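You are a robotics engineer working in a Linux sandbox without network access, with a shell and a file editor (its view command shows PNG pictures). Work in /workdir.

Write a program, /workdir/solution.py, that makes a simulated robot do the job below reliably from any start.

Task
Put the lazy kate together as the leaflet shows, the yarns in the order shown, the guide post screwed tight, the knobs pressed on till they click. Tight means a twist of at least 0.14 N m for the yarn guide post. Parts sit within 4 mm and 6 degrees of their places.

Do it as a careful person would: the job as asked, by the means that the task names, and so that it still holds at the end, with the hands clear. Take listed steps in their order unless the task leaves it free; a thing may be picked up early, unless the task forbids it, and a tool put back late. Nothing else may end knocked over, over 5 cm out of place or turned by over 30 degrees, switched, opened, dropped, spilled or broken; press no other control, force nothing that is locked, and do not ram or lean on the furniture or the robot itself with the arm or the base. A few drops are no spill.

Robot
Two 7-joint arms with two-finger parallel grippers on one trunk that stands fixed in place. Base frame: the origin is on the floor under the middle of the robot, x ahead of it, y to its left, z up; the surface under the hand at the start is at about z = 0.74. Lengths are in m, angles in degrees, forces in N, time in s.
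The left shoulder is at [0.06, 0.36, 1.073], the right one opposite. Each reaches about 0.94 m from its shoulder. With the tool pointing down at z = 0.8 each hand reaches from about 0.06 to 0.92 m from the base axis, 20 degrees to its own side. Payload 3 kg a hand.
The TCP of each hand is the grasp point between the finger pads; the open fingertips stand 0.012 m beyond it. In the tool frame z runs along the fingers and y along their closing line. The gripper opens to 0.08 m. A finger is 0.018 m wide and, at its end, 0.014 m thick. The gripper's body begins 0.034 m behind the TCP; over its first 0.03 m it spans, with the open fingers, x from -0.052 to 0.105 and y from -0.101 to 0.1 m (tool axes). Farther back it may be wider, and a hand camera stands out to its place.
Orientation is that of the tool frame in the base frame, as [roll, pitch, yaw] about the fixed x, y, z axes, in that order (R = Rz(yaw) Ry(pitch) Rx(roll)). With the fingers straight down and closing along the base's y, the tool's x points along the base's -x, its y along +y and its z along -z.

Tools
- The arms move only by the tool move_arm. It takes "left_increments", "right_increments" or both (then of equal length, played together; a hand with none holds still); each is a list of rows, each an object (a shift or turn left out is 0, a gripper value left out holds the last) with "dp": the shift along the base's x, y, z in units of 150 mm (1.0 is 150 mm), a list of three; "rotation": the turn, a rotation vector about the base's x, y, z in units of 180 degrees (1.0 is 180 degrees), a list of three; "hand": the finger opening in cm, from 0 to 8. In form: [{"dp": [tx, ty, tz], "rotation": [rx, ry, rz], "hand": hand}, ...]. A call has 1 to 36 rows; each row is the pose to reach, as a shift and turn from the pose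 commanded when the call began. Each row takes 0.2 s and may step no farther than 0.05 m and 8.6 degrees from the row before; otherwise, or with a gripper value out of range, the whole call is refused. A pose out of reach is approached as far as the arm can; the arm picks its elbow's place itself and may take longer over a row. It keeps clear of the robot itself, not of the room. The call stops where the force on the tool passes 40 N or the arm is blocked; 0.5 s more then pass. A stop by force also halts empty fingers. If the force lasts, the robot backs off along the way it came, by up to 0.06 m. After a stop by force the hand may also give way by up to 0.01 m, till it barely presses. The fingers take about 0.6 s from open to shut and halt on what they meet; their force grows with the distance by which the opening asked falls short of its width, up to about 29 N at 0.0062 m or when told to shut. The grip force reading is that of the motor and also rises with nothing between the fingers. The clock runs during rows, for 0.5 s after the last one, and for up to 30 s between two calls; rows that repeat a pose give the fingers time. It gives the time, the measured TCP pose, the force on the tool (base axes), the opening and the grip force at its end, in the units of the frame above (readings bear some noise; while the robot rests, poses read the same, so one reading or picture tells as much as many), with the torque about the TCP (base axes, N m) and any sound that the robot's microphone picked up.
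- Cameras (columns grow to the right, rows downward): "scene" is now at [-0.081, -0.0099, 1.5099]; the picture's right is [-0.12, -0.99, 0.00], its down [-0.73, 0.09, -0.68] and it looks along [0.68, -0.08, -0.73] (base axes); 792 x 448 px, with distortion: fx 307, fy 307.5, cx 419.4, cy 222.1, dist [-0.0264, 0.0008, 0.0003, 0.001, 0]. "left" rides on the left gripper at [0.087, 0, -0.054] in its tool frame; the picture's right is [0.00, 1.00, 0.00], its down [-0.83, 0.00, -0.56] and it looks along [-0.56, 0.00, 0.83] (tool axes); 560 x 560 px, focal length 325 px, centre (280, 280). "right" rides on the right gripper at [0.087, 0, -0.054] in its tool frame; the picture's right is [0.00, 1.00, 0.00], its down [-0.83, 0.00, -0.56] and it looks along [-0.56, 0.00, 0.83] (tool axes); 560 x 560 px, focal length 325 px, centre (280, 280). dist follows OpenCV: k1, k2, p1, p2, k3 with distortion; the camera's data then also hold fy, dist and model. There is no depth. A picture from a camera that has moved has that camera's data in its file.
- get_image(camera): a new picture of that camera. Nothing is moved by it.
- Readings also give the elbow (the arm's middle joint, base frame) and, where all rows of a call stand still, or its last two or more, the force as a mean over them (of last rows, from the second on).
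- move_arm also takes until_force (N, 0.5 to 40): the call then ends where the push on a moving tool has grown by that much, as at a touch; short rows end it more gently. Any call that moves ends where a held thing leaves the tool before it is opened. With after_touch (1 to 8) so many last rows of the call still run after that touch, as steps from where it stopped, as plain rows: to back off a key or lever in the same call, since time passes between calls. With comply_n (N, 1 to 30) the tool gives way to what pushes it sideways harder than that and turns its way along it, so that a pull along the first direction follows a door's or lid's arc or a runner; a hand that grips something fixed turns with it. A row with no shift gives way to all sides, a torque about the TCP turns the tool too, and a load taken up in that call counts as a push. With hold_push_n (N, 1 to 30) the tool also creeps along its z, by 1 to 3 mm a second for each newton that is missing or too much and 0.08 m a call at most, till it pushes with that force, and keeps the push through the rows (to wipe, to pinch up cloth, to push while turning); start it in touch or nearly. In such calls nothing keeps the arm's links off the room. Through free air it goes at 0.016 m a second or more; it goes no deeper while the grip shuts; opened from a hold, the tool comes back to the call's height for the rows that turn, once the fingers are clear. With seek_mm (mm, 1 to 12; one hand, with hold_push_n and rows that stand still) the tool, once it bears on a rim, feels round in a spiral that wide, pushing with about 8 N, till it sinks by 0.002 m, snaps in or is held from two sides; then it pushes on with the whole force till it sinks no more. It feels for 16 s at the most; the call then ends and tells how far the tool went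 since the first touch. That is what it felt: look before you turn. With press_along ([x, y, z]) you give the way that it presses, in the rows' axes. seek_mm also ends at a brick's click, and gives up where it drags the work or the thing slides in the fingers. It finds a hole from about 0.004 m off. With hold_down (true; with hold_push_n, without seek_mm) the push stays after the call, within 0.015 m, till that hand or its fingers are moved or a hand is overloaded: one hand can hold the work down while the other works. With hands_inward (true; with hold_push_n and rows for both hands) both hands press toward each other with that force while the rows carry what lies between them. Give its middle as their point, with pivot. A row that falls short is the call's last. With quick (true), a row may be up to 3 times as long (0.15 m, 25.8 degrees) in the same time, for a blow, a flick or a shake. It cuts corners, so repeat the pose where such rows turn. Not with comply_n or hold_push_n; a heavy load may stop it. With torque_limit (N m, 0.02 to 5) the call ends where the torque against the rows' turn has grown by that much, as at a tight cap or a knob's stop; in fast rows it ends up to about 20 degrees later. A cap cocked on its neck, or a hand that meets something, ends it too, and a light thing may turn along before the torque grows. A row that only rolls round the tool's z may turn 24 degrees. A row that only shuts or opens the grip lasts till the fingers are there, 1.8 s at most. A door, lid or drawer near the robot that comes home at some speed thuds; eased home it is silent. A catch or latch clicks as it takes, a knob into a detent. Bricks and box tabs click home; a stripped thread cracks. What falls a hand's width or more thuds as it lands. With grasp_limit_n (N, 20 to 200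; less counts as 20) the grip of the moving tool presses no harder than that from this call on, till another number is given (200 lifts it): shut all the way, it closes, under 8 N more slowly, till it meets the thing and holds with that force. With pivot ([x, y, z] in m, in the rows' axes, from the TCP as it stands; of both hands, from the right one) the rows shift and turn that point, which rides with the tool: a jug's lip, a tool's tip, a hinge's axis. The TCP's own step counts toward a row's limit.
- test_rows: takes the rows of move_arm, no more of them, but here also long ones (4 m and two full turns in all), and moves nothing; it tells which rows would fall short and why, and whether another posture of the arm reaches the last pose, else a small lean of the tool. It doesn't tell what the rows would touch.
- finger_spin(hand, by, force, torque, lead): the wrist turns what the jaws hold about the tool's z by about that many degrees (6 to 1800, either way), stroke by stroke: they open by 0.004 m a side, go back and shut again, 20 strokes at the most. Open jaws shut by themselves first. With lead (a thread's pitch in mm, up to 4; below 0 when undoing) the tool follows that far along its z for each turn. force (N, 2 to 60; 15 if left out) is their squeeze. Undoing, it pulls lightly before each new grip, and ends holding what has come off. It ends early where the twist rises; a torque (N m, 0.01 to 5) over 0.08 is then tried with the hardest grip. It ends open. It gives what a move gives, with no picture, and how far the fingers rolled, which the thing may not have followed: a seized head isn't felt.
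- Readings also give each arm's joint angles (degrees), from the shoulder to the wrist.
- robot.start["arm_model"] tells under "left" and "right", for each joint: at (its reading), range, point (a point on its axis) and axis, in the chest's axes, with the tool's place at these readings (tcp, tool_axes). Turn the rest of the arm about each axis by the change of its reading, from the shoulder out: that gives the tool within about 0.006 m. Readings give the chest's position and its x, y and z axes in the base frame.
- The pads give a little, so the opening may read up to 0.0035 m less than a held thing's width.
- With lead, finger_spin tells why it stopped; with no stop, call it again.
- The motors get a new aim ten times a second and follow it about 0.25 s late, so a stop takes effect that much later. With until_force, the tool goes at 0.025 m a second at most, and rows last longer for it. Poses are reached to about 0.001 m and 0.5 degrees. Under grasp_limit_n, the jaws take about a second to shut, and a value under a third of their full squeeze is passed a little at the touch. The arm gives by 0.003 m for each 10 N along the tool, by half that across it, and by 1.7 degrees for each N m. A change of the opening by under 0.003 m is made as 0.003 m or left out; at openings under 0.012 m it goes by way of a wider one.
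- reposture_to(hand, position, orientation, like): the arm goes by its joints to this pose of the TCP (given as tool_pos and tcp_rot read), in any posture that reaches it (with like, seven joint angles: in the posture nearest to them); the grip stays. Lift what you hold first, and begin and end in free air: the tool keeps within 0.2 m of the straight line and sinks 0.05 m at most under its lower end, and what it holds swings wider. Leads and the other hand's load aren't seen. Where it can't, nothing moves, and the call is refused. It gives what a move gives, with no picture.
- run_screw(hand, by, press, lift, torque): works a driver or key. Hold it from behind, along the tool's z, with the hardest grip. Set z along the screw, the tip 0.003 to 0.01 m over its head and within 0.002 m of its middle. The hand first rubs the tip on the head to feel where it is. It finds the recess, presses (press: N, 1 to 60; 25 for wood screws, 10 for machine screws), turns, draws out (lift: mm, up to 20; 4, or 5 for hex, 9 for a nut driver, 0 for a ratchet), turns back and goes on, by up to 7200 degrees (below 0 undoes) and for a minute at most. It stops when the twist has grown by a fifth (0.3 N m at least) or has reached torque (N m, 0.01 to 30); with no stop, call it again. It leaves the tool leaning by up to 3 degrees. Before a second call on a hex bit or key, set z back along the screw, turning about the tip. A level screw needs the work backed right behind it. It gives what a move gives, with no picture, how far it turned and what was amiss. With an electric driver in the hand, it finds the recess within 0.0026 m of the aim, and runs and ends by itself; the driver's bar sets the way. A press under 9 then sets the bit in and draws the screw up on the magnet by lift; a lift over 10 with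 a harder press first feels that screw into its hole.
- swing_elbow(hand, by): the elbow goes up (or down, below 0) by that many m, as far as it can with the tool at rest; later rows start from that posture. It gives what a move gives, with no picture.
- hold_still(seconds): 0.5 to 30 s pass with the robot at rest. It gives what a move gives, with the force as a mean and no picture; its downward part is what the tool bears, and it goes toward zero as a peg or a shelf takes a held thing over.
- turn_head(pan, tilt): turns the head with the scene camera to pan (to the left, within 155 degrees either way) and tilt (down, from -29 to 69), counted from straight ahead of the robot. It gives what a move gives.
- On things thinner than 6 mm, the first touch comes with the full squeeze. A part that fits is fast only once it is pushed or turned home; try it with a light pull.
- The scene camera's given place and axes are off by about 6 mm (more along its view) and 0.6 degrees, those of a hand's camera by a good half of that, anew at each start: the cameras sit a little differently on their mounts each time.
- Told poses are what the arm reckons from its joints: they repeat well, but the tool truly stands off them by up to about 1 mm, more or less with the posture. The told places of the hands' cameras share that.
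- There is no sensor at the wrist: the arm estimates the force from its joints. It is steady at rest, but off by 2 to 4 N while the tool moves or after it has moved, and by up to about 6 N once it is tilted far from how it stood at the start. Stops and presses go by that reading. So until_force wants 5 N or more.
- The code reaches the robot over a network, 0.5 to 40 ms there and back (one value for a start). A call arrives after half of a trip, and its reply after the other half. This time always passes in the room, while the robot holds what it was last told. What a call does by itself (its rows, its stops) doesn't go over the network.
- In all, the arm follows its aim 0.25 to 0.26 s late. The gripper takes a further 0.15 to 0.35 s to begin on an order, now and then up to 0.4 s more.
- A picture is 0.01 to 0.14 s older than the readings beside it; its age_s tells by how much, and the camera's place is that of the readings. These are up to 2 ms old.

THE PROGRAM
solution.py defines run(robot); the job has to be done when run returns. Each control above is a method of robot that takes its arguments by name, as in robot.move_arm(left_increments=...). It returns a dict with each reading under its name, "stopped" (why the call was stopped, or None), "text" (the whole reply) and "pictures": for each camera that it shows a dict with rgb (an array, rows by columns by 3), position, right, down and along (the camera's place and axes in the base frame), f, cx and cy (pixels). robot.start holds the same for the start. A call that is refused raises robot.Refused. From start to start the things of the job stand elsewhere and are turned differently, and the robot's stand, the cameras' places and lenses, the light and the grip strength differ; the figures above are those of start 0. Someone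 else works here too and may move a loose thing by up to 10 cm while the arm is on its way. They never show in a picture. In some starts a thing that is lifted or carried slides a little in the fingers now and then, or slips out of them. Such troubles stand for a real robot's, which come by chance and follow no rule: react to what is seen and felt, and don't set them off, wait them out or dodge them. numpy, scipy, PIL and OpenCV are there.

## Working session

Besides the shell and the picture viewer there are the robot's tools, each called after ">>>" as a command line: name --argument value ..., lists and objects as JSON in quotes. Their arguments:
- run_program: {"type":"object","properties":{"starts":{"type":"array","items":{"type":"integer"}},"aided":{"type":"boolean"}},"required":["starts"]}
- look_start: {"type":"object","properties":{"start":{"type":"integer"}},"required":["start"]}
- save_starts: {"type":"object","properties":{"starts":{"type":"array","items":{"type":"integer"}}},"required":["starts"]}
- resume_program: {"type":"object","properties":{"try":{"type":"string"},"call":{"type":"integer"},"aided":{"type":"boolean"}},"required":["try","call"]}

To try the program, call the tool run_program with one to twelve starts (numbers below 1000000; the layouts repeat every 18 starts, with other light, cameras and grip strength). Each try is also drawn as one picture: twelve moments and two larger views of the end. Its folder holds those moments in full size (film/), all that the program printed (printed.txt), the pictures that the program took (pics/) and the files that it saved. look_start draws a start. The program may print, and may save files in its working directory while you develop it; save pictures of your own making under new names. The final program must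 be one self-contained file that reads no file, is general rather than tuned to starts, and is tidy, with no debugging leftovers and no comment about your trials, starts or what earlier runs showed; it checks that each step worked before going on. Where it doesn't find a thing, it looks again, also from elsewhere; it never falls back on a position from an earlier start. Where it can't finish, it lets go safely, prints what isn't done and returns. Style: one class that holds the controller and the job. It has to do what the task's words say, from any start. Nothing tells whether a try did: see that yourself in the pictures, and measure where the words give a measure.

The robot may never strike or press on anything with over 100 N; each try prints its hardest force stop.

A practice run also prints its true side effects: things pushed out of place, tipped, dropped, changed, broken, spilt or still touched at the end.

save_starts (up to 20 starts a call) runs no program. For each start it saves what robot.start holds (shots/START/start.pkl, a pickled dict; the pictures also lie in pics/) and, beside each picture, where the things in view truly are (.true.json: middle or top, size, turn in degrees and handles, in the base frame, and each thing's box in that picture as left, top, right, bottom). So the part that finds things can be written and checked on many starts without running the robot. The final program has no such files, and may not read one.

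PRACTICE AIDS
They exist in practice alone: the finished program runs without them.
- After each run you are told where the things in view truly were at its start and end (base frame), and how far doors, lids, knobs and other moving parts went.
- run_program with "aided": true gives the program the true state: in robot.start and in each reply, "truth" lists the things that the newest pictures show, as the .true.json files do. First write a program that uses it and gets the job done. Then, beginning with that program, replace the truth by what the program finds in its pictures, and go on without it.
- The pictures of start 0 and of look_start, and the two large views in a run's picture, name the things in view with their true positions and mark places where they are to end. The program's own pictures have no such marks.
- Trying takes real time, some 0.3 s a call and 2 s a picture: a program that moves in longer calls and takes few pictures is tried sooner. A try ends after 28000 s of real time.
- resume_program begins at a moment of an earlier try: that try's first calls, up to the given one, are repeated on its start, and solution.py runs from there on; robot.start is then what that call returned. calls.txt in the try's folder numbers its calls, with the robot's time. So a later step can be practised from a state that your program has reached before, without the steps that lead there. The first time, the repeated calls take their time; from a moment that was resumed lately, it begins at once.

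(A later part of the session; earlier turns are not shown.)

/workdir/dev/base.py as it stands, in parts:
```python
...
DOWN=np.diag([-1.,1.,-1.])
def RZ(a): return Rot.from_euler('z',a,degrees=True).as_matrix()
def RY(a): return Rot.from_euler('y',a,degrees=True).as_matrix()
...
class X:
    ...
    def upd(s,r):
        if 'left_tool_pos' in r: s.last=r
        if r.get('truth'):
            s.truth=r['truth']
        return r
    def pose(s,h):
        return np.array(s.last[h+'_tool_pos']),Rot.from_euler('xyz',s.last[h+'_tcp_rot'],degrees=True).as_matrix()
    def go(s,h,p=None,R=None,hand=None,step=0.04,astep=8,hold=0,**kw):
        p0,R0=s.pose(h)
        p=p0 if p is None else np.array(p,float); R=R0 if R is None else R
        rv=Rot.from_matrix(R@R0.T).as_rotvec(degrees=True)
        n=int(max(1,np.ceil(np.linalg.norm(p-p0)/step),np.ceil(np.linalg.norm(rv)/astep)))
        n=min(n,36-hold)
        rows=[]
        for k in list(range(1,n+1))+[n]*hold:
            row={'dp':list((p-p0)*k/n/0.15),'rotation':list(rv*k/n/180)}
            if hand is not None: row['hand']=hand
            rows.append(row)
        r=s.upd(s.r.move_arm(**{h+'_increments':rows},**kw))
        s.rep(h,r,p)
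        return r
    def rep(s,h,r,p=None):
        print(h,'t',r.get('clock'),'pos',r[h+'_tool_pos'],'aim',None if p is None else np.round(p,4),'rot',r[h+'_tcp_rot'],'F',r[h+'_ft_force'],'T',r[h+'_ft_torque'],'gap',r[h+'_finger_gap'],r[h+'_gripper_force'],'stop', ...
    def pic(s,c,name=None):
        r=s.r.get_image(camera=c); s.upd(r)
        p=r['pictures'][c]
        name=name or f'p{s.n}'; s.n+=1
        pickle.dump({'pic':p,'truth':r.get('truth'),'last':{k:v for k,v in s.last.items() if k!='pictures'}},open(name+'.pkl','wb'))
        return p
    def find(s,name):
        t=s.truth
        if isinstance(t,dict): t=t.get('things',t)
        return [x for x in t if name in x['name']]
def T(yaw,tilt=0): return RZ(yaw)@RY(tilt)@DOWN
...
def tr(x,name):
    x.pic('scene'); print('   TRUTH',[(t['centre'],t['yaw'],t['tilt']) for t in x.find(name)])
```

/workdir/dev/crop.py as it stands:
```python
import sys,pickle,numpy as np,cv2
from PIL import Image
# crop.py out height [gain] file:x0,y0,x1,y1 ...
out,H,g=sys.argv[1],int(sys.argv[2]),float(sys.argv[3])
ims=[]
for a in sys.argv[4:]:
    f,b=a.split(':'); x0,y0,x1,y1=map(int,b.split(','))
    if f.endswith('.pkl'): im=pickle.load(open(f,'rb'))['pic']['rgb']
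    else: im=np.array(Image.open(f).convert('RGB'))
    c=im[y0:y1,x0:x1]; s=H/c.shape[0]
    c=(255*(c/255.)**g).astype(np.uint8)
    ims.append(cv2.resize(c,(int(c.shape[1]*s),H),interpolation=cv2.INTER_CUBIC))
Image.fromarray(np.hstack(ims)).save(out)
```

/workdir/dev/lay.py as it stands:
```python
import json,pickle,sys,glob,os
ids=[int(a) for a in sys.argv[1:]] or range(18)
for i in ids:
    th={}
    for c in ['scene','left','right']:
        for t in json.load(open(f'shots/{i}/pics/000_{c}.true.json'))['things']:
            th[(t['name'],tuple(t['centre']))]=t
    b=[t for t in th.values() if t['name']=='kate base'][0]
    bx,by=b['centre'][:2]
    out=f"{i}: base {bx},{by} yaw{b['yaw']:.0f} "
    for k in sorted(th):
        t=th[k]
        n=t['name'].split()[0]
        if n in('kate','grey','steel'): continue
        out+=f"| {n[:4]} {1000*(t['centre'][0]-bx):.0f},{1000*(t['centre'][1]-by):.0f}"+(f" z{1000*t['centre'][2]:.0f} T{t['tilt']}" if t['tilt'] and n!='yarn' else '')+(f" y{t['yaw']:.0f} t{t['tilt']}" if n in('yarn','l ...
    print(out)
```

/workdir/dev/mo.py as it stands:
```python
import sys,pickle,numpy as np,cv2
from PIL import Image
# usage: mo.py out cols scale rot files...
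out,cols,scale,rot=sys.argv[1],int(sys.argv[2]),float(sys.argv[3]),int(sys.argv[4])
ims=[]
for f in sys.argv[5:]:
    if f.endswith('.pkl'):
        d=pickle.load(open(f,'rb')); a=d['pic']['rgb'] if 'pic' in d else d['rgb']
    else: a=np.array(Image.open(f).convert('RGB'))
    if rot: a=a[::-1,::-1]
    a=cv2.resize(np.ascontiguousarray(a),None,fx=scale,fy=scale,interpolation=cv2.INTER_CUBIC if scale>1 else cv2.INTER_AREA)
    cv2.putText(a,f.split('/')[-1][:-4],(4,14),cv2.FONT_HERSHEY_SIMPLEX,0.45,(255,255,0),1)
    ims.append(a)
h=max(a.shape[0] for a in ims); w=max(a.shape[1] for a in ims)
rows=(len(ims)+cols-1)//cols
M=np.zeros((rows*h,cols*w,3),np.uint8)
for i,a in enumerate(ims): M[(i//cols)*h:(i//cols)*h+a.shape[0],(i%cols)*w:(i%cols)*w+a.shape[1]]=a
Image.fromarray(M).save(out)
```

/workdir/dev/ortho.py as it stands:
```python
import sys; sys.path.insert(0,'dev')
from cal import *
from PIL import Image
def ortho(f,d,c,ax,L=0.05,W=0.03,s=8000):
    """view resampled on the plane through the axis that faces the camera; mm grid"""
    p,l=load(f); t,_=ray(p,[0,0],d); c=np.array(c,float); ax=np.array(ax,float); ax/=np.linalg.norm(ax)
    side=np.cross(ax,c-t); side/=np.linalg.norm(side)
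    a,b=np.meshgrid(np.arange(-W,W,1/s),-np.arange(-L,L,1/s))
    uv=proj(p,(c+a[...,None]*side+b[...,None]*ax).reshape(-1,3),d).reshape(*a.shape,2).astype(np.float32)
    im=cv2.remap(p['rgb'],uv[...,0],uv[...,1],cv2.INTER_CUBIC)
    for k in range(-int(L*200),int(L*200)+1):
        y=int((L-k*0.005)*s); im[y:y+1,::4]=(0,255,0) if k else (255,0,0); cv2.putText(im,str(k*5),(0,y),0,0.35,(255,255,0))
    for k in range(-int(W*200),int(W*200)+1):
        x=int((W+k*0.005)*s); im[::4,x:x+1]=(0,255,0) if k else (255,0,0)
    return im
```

>>> resume_program --try "007_start6" --call 40 --aided true

```text
start 6: the program ran to its end; ended at 224 s after 14 calls; force stops 0; side effects: none; picture: runs/008_start6/film.png
truly, at the start (base frame, m): steel spindle middle [0.685, 0.195, 0.814], turned -90.0 degrees; cork brake pad middle [0.621, 0.391, 0.75], turned 78.0 degrees; red yarn bobbin middle [0.653, -0.418, 0.788], turned 2.0 degrees; steel spindle middle [0.685, 0.25, 0.814], turned -90.0 degrees; cork brake pad middle [0.443, 0.026, 0.752], turned 84.0 degrees; white yarn bobbin middle [0.575, -0.31, 0.788], turned 63.0 degrees; steel spindle middle [0.685, 0.305, 0.814], turned -90.0 degrees; cork brake pad middle [0.576, 0.181, 0.752], turned -93.0 degrees; blue yarn bobbin middle [0.747, -0.292, 0.788], turned -31.0 degrees; end knob middle [0.398, 0.135, 0.751], turned 60.0 degrees; end knob middle [0.564, 0.364, 0.759], turned -38.0 degrees; end knob middle [0.723, 0.339, 0.759], turned 168.0 degrees; yarn guide post middle [0.45, -0.309, 0.761], turned -27.0 degrees; kate base middle [0.575, -0.02, 0.77], turned -90.0 degrees; grey work board middle [0.595, -0.02, 0.757], turned -90.0 degrees; lazy kate leaflet middle [0.884, -0.02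, 0.873], turned -90.0 degrees
truly, at the end (base frame, m): cork brake pad middle [0.621, 0.391, 0.75], turned 78.0 degrees; red yarn bobbin middle [0.653, -0.418, 0.788], turned 2.0 degrees; cork brake pad middle [0.443, 0.026, 0.752], turned 84.0 degrees; white yarn bobbin middle [0.575, -0.31, 0.788], turned 63.0 degrees; cork brake pad middle [0.576, 0.181, 0.752], turned -93.0 degrees; blue yarn bobbin middle [0.747, -0.292, 0.788], turned -31.0 degrees; end knob middle [0.398, 0.135, 0.751], turned 60.0 degrees; end knob middle [0.564, 0.364, 0.759], turned -38.0 degrees; yarn guide post middle [0.526, -0.021, 0.816], turned 120.0 degrees; kate base middle [0.574, -0.021, 0.77], turned -90.0 degrees; grey work board middle [0.595, -0.02, 0.757], turned -90.0 degrees; lazy kate leaflet middle [0.884, -0.02, 0.873], turned -90.0 degrees
0.2 ['clock: 156.7', 'fingers rolled: 2.0', 'strokes: 2', 'stopped: the twist at the wrist rose to the torque asked for']
[([0.527, -0.02, 0.816], 122.0), ([0.575, -0.02, 0.77], -90.0)]
0.25 ['clock: 168.4', 'fingers rolled: 2.0', 'strokes: 2', 'stopped: the twist at the wrist rose to the torque asked for']
[([0.527, -0.02, 0.816], 119.0), ([0.575, -0.02, 0.77], -90.0)]
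0.3 ['clock: 180.2', 'fingers rolled: 2.0', 'strokes: 2', 'stopped: the twist at the wrist rose to the torque asked for']
[([0.527, -0.02, 0.816], 119.0), ([0.575, -0.02, 0.77], -90.0)]
0.4 ['clock: 188.3', 'fingers rolled: 60.0', 'strokes: 1']
[([0.527, -0.02, 0.816], 119.0), ([0.575, -0.02, 0.77], -90.0)]
0.5 ['clock: 196.4', 'fingers rolled: 60.0', 'strokes: 1']
[([0.527, -0.02, 0.816], 119.0), ([0.575, -0.02, 0.77], -90.0)]
0.7 ['clock: 210.5', 'fingers rolled: 60.0', 'strokes: 1']
[([0.527, -0.02, 0.816], 119.0), ([0.575, -0.02, 0.77], -90.0)]
1.0 ['clock: 223.7', 'fingers rolled: 60.0', 'strokes: 1']
[([0.526, -0.021, 0.816], 120.0), ([0.574, -0.021, 0.77], -90.0)]
```

```bash
cd /workdir; python3 - <<'E'
import re
s=open('dev/base.py').read()
s=s.replace("        s.rep(h,r,p)\n","        if kw or r['stopped'] or hand==0: s.rep(h,r,p)\n")
i=s.index("    def rep("); j=s.index("    def pic(")
s=s[:i]+"""    def rep(s,h,r,p=None):
        print(h[0],r.get('clock'),r[h+'_tool_pos'],'F',r[h+'_ft_force'],'gap',r[h+'_finger_gap'],r[h+'_gripper_force'],[l[:150] for l in r['text'].split('\\n') if not l.startswith(('left','right','chest','head','clock'))])
"""+s[j:]
open('dev/base.py','w').write(s)
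E
cat > dev/e5.py <<'E'
def run(robot):
    x=X(robot); h='right'
    p,R=x.pose(h); x.go(h,p+[0,0,0.12]); x.go(h,[0.45,-0.35,1.0],T(0))
    h='left'; x.go(h,[0.53,0.2,1.0]); x.go(h,[0.6,0.2,1.0],T(0),hand=4)
    H=[np.array([0.5957,-0.02+k*0.095,0.778]) for k in(-1,0,1)]
    for k in range(3):
        s=np.array([0.685,0.195+0.055*k,0.853])
        x.go(h,s+[0,0,0.08],T(0),hand=3); x.go(h,s,hold=2); x.go(h,hand=0)
        x.go(h,s+[0,0,0.04],step=0.005,until_force=15); x.go(h,s+[0,0,0.14]); 
        t=H[k]+[0,0,0.102]; off=[0,[0,0.001,0][k],0] if k<2 else [0.002,0,0]
        x.go(h,[t[0],t[1],0.993]); x.go(h,t+off+[0,0,0.006],hold=2); x.pic(h,f's{k}')
        x.go(h,t+off+[0,0,-0.03],step=0.003,until_force=8); tr(x,'spindle')
        r=x.go(h,hold=1,hold_push_n=20,seek_mm=4); tr(x,'spindle')
        x.go(h,hand=3); p,R=x.pose(h); x.go(h,p+[0,0,0.1]); tr(x,'spindle')
    pads=[[0.576,0.181,0.7525],[0.443,0.026,0.7525],[0.621,0.391,0.7525]]
    for k in range(2):
        s=np.array(pads[k]); s[2]=0.748+0.0125
        x.go(h,[s[0],s[1],0.96],T(0),hand=6); x.go(h,s+[0,0,0.03]); x.pic(h,f'padl{k}');x.go(h,s+[0,0,-0.006],step=0.003,until_force=6); p,R=x.pose(h); x.go(h,p+[0,0,0.001]); x.go(h,hand=0)
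        x.go(h,[s[0],s[1],0.93]); t=H[k]+[0,0,0.125]
        x.go(h,[t[0],t[1],0.93]); x.go(h,t,hold=2); x.pic(h,f'pad{k}')
        x.go(h,t+[0,0,-0.06],step=0.005,until_force=6); x.pic(h,f'padb{k}'); x.go(h,hand=6,hold=3,grasp_limit_n=200); x.go(h,t+[0,0,0.04]); tr(x,'pad')
    x.go(h,[0.5,0.3,1.0]); h='right'
    bs=[[0.747,-0.292],[0.575,-0.31]]
    for k in range(2):
        s=np.array(bs[k]+[0.822]); yw=[0,0][k]
        x.go(h,[s[0],s[1],1.0],T(yw),hand=7.5); x.go(h,s+[0,0,0.05]); x.pic(h,f'bobl{k}'); x.go(h,s,hold=1); x.go(h,hand=0)
        x.go(h,[s[0],s[1],0.99]); t=np.array([0.5964,H[k][1],0.97])
        x.go(h,[t[0],t[1],0.99]); x.go(h,t,hold=2); x.pic(h,f'bob{k}')
        x.go(h,t+[0,0,-0.12],step=0.005,until_force=6); x.pic(h,f'bobb{k}'); x.go(h,hand=7); x.go(h,t+[0,0,0.02]); tr(x,'bobbin')
    x.go(h,[0.5,-0.3,1.0]); h='left'
    s=np.array([0.564,0.364,0.762])
    x.go(h,[s[0],s[1],0.96],T(0),hand=4.5); x.go(h,s+[0,0,0.03]); x.go(h,s,hold=1); x.go(h,hand=0); x.go(h,[s[0],s[1],0.93]); t=H[1]+[0,0,0.13]
    x.go(h,[t[0],t[1],0.93]); x.go(h,t,hold=2); x.pic(h,'knob0')
    x.go(h,t+[0,0,-0.03],step=0.002,until_force=6); x.pic(h,'knob1'); tr(x,'knob')
    x.go(h,hold=5,hold_push_n=12);  tr(x,'knob'); x.go(h,hold=5,hold_push_n=20);  tr(x,'knob');  x.go(h,hold=5,hold_push_n=28);  tr(x,'knob'); x.pic(h,'knob2')
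    x.go(h,hand=4.5); x.go(h,t+[0,0,0.02]); tr(x,'knob'); x.pic(h,'knob3'); tr(x,'spindle'); tr(x,'base')
E
cat dev/base.py dev/e5.py > solution.py
```

```text
(no output)
```

>>> resume_program --try "007_start6" --call 40 --aided true

```text
start 6: the program ran to its end; ended at 359 s after 133 calls; force stops 0; side effects: none; picture: runs/009_start6/film.png
truly, at the start (base frame, m): steel spindle middle [0.685, 0.195, 0.814], turned -90.0 degrees; cork brake pad middle [0.621, 0.391, 0.75], turned 78.0 degrees; red yarn bobbin middle [0.653, -0.418, 0.788], turned 2.0 degrees; steel spindle middle [0.685, 0.25, 0.814], turned -90.0 degrees; cork brake pad middle [0.443, 0.026, 0.752], turned 84.0 degrees; white yarn bobbin middle [0.575, -0.31, 0.788], turned 63.0 degrees; steel spindle middle [0.685, 0.305, 0.814], turned -90.0 degrees; cork brake pad middle [0.576, 0.181, 0.752], turned -93.0 degrees; blue yarn bobbin middle [0.747, -0.292, 0.788], turned -31.0 degrees; end knob middle [0.398, 0.135, 0.751], turned 60.0 degrees; end knob middle [0.564, 0.364, 0.759], turned -38.0 degrees; end knob middle [0.723, 0.339, 0.759], turned 168.0 degrees; yarn guide post middle [0.45, -0.309, 0.761], turned -27.0 degrees; kate base middle [0.575, -0.02, 0.77], turned -90.0 degrees; grey work board middle [0.595, -0.02, 0.757], turned -90.0 degrees; lazy kate leaflet middle [0.884, -0.02, 0.873], turned -90.0 degrees
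truly, at the end (base frame, m): steel spindle middle [0.596, -0.115, 0.819], turned -73.0 degrees; cork brake pad middle [0.621, 0.391, 0.75], turned 78.0 degrees; red yarn bobbin middle [0.653, -0.418, 0.788], turned 2.0 degrees; cork brake pad middle [0.596, -0.02, 0.782], turned 84.0 degrees; white yarn bobbin middle [0.596, -0.02, 0.827], turned 63.0 degrees; steel spindle middle [0.596, 0.075, 0.819], turned -79.0 degrees; blue yarn bobbin middle [0.596, -0.115, 0.827], turned -31.0 degrees; end knob middle [0.398, 0.135, 0.751], turned 60.0 degrees; end knob middle [0.596, -0.02, 0.883], turned -38.0 degrees; end knob middle [0.723, 0.339, 0.759], turned 168.0 degrees; yarn guide post middle [0.526, -0.02, 0.816], turned 124.0 degrees; kate base middle [0.574, -0.02, 0.77], turned -90.0 degrees; grey work board middle [0.595, -0.02, 0.757], turned -90.0 degrees; lazy kate leaflet middle [0.884, -0.02, 0.873], turned -90.0 degrees
8 [0.5962, -0.0202, 0.8479] F [-0.1, -2.0, 3.9] gap 0.041 23.3 ["stopped in row 12 (left hand): the force on the tool changed by as much as was asked; the commanded pose now lies on the row's line, as far along as t"]
l 294.3 [0.5962, -0.0202, 0.8479] F [-0.1, -2.1, 3.4] gap 0.0598 0.0 []
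   TRUTH [([0.621, 0.391, 0.75], 78.0, 15), ([0.596, -0.02, 0.782], 83.0, 0), ([0.596, -0.115, 0.782], -93.0, 0)]
r 305.5 [0.747, -0.2915, 0.8225] F [-1.0, 0.3, -0.3] gap 0.0546 22.9 []
r 312.8 [0.5963, -0.1151, 0.9172] F [-0.9, -0.3, -1.0] gap 0.0546 22.9 ["stopped in row 12 (right hand): the force on the tool changed by as much as was asked; the commanded pose now lies on the row's line, as far along as "]
   TRUTH [([0.653, -0.418, 0.788], 2.0, 0), ([0.575, -0.31, 0.788], 63.0, 0), ([0.596, -0.115, 0.827], -31.0, 0)]
r 321.9 [0.5745, -0.3102, 0.8213] F [-3.1, -0.1, 0.1] gap 0.0554 22.3 []
r 332.8 [0.5973, -0.0198, 0.8602] F [-2.1, 0.4, 2.1] gap 0.0552 22.7 ["stopped in row 25 (right hand): the force on the tool changed by as much as was asked; the commanded pose now lies on the row's line, as far along as "]
   TRUTH [([0.653, -0.418, 0.788], 2.0, 0), ([0.596, -0.02, 0.827], 63.0, 0), ([0.596, -0.115, 0.827], -31.0, 0)]
l 342.3 [0.5638, 0.3646, 0.7612] F [-0.9, -2.9, 2.5] gap 0.0238 22.9 []
l 351.0 [0.596, -0.0203, 0.8852] F [0.6, -1.4, 2.6] gap 0.0238 23.0 ['heard: snap', "stopped in row 15 (left hand): the force on the tool changed by as much as was asked; the commanded pose now lies on the row's line, as far along as t"]
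   TRUTH [([0.398, 0.135, 0.751], 60.0, 180), ([0.596, -0.02, 0.884], -38.0, 0), ([0.723, 0.339, 0.759], 168.0, 0)]
l 352.7 [0.5962, -0.0206, 0.8849] F [-0.9, 0.3, 10.9] gap 0.0238 23.2 []
   TRUTH [([0.398, 0.135, 0.751], 60.0, 180), ([0.596, -0.021, 0.883], -38.0, 0), ([0.723, 0.339, 0.759], 168.0, 0)]
l 354.4 [0.5975, -0.0212, 0.8833] F [-0.4, -1.6, 19.6] gap 0.0238 23.1 []
   TRUTH [([0.398, 0.135, 0.751], 60.0, 180), ([0.598, -0.021, 0.883], -38.0, 1), ([0.723, 0.339, 0.759], 168.0, 0)]
l 356.1 [0.5982, -0.0219, 0.8803] F [0.1, -1.1, 27.5] gap 0.0245 23.2 []
   TRUTH [([0.398, 0.135, 0.751], 60.0, 180), ([0.599, -0.022, 0.883], -38.0, 2), ([0.723, 0.339, 0.759], 168.0, 0)]
   TRUTH [([0.398, 0.135, 0.751], 60.0, 180), ([0.596, -0.02, 0.883], -38.0, 0), ([0.723, 0.339, 0.759], 168.0, 0)]
   TRUTH [([0.596, -0.115, 0.819], -73.0, 0), ([0.596, -0.02, 0.819], -79.0, 0), ([0.596, 0.075, 0.819], -79.0, 0)]
   TRUTH [([0.574, -0.02, 0.77], -90.0, 0)]
```

```bash
cd /workdir; R=runs/009_start6; head -32 $R/printed.txt | sed 's/the force on the tool changed.*/FORCE/' | cut -c1-260;  python3 dev/mo.py dev/o.png 4 0.75 1 $R/{s1,pad0,padb1,bobl0,bob0,bobb0,knob0,knob3}.pkl
```

```text
l 156.9 [0.6856, 0.1954, 0.8531] F [2.3, -1.1, 0.2] gap 0.0099 22.7 []
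l 159.0 [0.6847, 0.1951, 0.8933] F [2.2, -2.9, 2.3] gap 0.0099 23.5 []
l 167.2 [0.5965, -0.1153, 0.8579] F [0.8, -1.2, 2.6] gap 0.0099 22.4 ["stopped in row 13 (left hand): FORCE
   TRUTH [([0.596, -0.115, 0.82], -90.0, 0), ([0.685, 0.25, 0.814], -90.0, 0)]
l 184.3 [0.5957, -0.1149, 0.856] F [2.5, -1.5, 10.6] gap 0.0099 22.7 ['the left tool went since the first touch: [-0.0006, 0.0005, -0.0021]']
   TRUTH [([0.596, -0.115, 0.82], -76.0, 1), ([0.685, 0.25, 0.814], -90.0, 0)]
   TRUTH [([0.596, -0.115, 0.819], -76.0, 0), ([0.685, 0.25, 0.814], -90.0, 0), ([0.685, 0.305, 0.814], -90.0, 0)]
l 192.0 [0.6849, 0.2506, 0.8528] F [0.7, 0.2, 2.3] gap 0.0099 23.0 []
l 194.3 [0.6845, 0.2499, 0.893] F [-1.6, -2.2, 0.7] gap 0.0099 23.1 []
l 202.3 [0.5957, -0.019, 0.8578] F [0.6, -2.8, 2.4] gap 0.0099 23.1 ["stopped in row 13 (left hand): FORCE
   TRUTH [([0.596, -0.115, 0.819], -76.0, 0), ([0.596, -0.02, 0.82], -90.0, 0), ([0.685, 0.305, 0.814], -90.0, 0)]
l 219.4 [0.5991, -0.0222, 0.8561] F [2.7, 1.7, 10.0] gap 0.0098 23.1 ['the left tool went since the first touch: [0.0029, -0.0033, -0.0018]']
   TRUTH [([0.596, -0.115, 0.819], -76.0, 0), ([0.598, -0.021, 0.82], -79.0, 2), ([0.685, 0.305, 0.814], -90.0, 0)]
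   TRUTH [([0.596, -0.115, 0.819], -76.0, 0), ([0.596, -0.02, 0.819], -79.0, 0), ([0.685, 0.305, 0.814], -90.0, 0)]
l 228.3 [0.685, 0.306, 0.853] F [0.8, -1.6, 1.8] gap 0.0099 22.9 []
l 230.6 [0.6844, 0.3055, 0.8927] F [0.8, -1.1, 0.8] gap 0.0099 23.5 []
l 236.7 [0.5978, 0.0747, 0.8773] F [0.2, -1.1, 1.8] gap 0.0099 23.6 ["stopped in row 6 (left hand): FORCE
   TRUTH [([0.596, -0.115, 0.819], -76.0, 0), ([0.596, -0.02, 0.819], -79.0, 0), ([0.598, 0.075, 0.839], -90.0, 0)]
l 255.0 [0.5981, 0.0768, 0.8564] F [0.3, -1.2, 9.9] gap 0.0098 22.8 ['the left tool went since the first touch: [-0.0002, 0.0022, -0.0016]']
   TRUTH [([0.596, -0.115, 0.819], -76.0, 0), ([0.596, -0.02, 0.819], -79.0, 0), ([0.597, 0.076, 0.82], -78.0, 2)]
   TRUTH [([0.596, -0.115, 0.819], -76.0, 0), ([0.596, -0.02, 0.819], -79.0, 0), ([0.596, 0.075, 0.819], -79.0, 0)]
l 263.3 [0.5763, 0.182, 0.7607] F [-0.5, -1.5, 3.8] gap 0.0595 0.1 ["stopped in row 12 (left hand): FORCE
l 265.6 [0.5764, 0.1809, 0.7618] F [-0.1, -1.1, 2.0] gap 0.0413 22.9 []
l 273.4 [0.596, -0.1159, 0.8481] F [0.1, -1.1, 0.6] gap 0.0413 23.0 ["stopped in row 12 (left hand): FORCE
l 275.1 [0.596, -0.1159, 0.8481] F [-0.1, -0.9, 0.5] gap 0.0602 0.1 []
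   TRUTH [([0.621, 0.391, 0.75], 78.0, 15), ([0.443, 0.026, 0.752], 84.0, 0), ([0.596, -0.115, 0.782], -93.0, 0)]
l 283.9 [0.4426, 0.0255, 0.7598] F [0.1, -1.7, 4.1] gap 0.0602 0.0 ["stopped in row 12 (left hand): FORCE
l 285.8 [0.4425, 0.0256, 0.7606] F [0.4, -0.9, 4.9] gap 0.041 23.3 []
l 292.8 [0.5962, -0.0202, 0.8479] F [-0.1, -2.0, 3.9] gap 0.041 23.3 ["stopped in row 12 (left hand): FORCE
l 294.3 [0.5962, -0.0202, 0.8479] F [-0.1, -2.1, 3.4] gap 0.0598 0.0 []
   TRUTH [([0.621, 0.391, 0.75], 78.0, 15), ([0.596, -0.02, 0.782], 83.0, 0), ([0.596, -0.115, 0.782], -93.0, 0)]
r 305.5 [0.747, -0.2915, 0.8225] F [-1.0, 0.3, -0.3] gap 0.0546 22.9 []
```

View /workdir/dev/o.png

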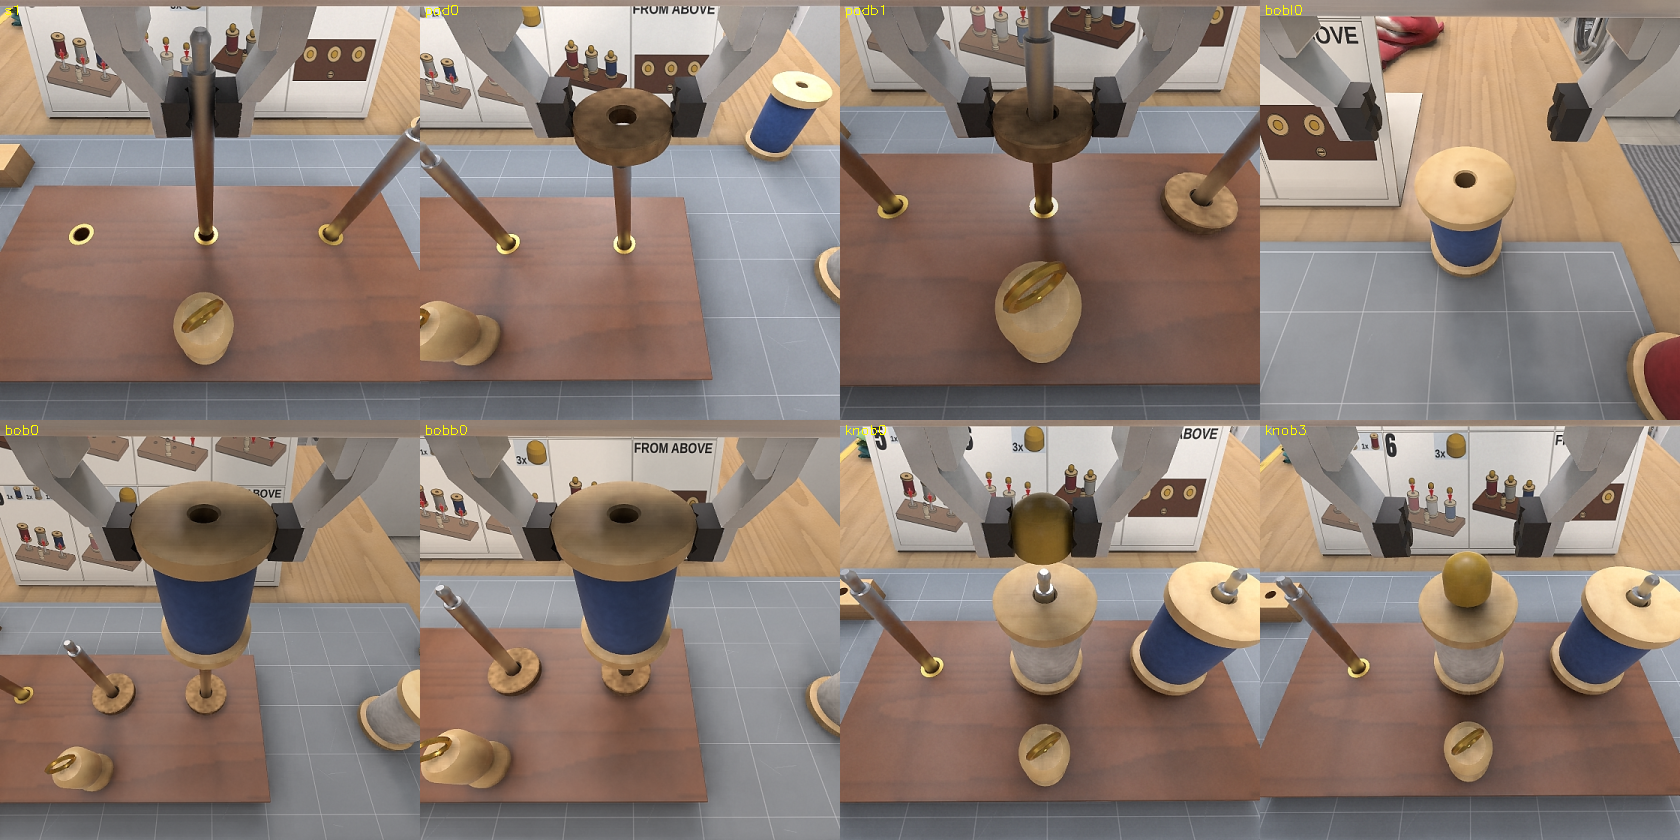

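```bash
cd /workdir
cat > dev/c1.py <<'E'
SH={'left':np.array([.06,.36,1.073]),'right':np.array([.06,-.36,1.073])}
def reach(h,p,R):
    w=p-0.207*R[:,2]-SH[h]; u=w-(w@R[:,2])*R[:,2]; return np.linalg.norm(w-0.088*u/np.linalg.norm(u))
def az(h,p): return np.degrees(np.arctan2(p[1]-SH[h][1],p[0]-SH[h][0]))
def run(robot):
    x=X(robot); x.rep=lambda *a:None
    cmd={h:x.pose(h) for h in SH}; ang={h:np.zeros(2) for h in SH}; err=[]
    def mv(h,p,yaw,tilt):
        p0,R0=cmd[h]; a0=ang[h]; a1=np.array([yaw,tilt])
        n=int(max(1,np.ceil(np.linalg.norm(p-p0)/0.04),np.ceil(np.abs(a1-a0).sum()/8)))
        rows=[{'dp':list((p-p0)*k/n/0.15),'rotation':list(Rot.from_matrix(T(*(a0+(a1-a0)*k/n))@R0.T).as_rotvec(degrees=True)/180)} for k in range(1,n+1)]
        r=x.upd(robot.move_arm(**{h+'_increments':rows}))
        cmd[h]=(p,T(yaw,tilt)); ang[h]=a1; q,R=x.pose(h)
        e=np.r_[(q-p)*1000,Rot.from_matrix(R@cmd[h][1].T).as_rotvec(degrees=True)]; err.append(e)
        if r['stopped'] or np.abs(e).max()>2: print(h,np.round(p,3),yaw,tilt,np.round(e,1),r['stopped'],r[h+'_joint angles'])
    def look(h,c,yaw,tilt,d,name,zmin=0):
        R=T(yaw,tilt); p=c-d*(R@np.array([-0.56,0,0.83]))-R@np.array([0.087,0,-0.054])
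        if p[2]<zmin: p=p-(zmin-p[2])/-(R@np.array([-0.56,0,0.83]))[2]*(R@np.array([-0.56,0,0.83]))
        while reach(h,p,R)>0.70: v=p-SH[h]; v[2]=0; p=p-0.005*v/np.linalg.norm(v)
        p0=cmd[h][0]
        if min(p[2],p0[2])<0.9:
            if p0[2]<0.9: mv(h,np.r_[p0[:2],0.905],*ang[h])
            if p[2]<0.9: mv(h,np.r_[p[:2],0.905],yaw,tilt)
        mv(h,p,yaw,tilt); x.pic(h,name)
        for t in x.find(''):
            if not any(t['name']==u['name'] and np.linalg.norm(np.subtract(t['centre'],u['centre']))<0.01 for u in al): al.append(t)
    al=list(x.find('')); b=np.array(x.find('kate base')[0]['centre']); c=np.array([b[0]+0.021,b[1],0.778])
    park=lambda h: (mv(h,np.r_[cmd[h][0][:2],max(cmd[h][0][2],1.0)],*ang[h]),mv(h,np.array([0.4,0.46*np.sign(SH[h][1]),1.05]),0,0))
    park('left')
    for h,sg in(('right',-1),('left',1)):
        if h=='right': look(h,np.array([0.62,-0.05,0.75]),0,15,0.40,'first')
        a=az(h,c)
        for k,(dy,tilt,d) in enumerate([(0,-20,0.22),(-70,0,0.2),(-70,25,0.24),(0,20,0.2),(70,25,0.24),(70,0,0.2)]):
            look(h,c,a+dy,tilt,d,f'cal_{h}_{k}',0.9)
        if h=='right': look(h,np.array([b[0]+0.28,b[1],0.87]),0,-20,0.40,'leaf')
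        look(h,np.array([b[0]+0.08,b[1]+sg*0.08,0.748]),0,20,0.40,f'sur_{h}_0')
        look(h,np.array([b[0]+0.08,b[1]+sg*0.30,0.748]),0,20,0.40,f'sur_{h}_1')
        parts=[t for t in al if not any(w in t['name'] for w in('base','board','leaflet')) and (t['centre'][1]-b[1]>0.03)==(sg>0)]
        for i,t in enumerate(parts):
            q=np.array(t['centre'])
            if 'spindle' in t['name'] and abs(q[1]-b[1]-0.27)>0.01: continue
            tall=[u['foot_top_z'][1] for u in al if 'leaf' not in u['name'] and np.linalg.norm(np.subtract(u['centre'],q)[:2])<0.16]
            zmin=max(tall)+0.025
            n=t['name'].split()[0]
            look(h,q,az(h,q)+sg*30,10,0.17,f'near_{h}_{n}_{i}_a',zmin)
            look(h,q,az(h,q)-sg*35,0,0.14,f'near_{h}_{n}_{i}_b',zmin)
        park(h)
    pickle.dump(al,open('all.pkl','wb'))
    err=np.array(err); print('err mean',np.round(err.mean(0),2),'sd',np.round(err.std(0),2))
E
cat dev/base.py dev/c1.py > solution.py
```

```text
(no output)
```

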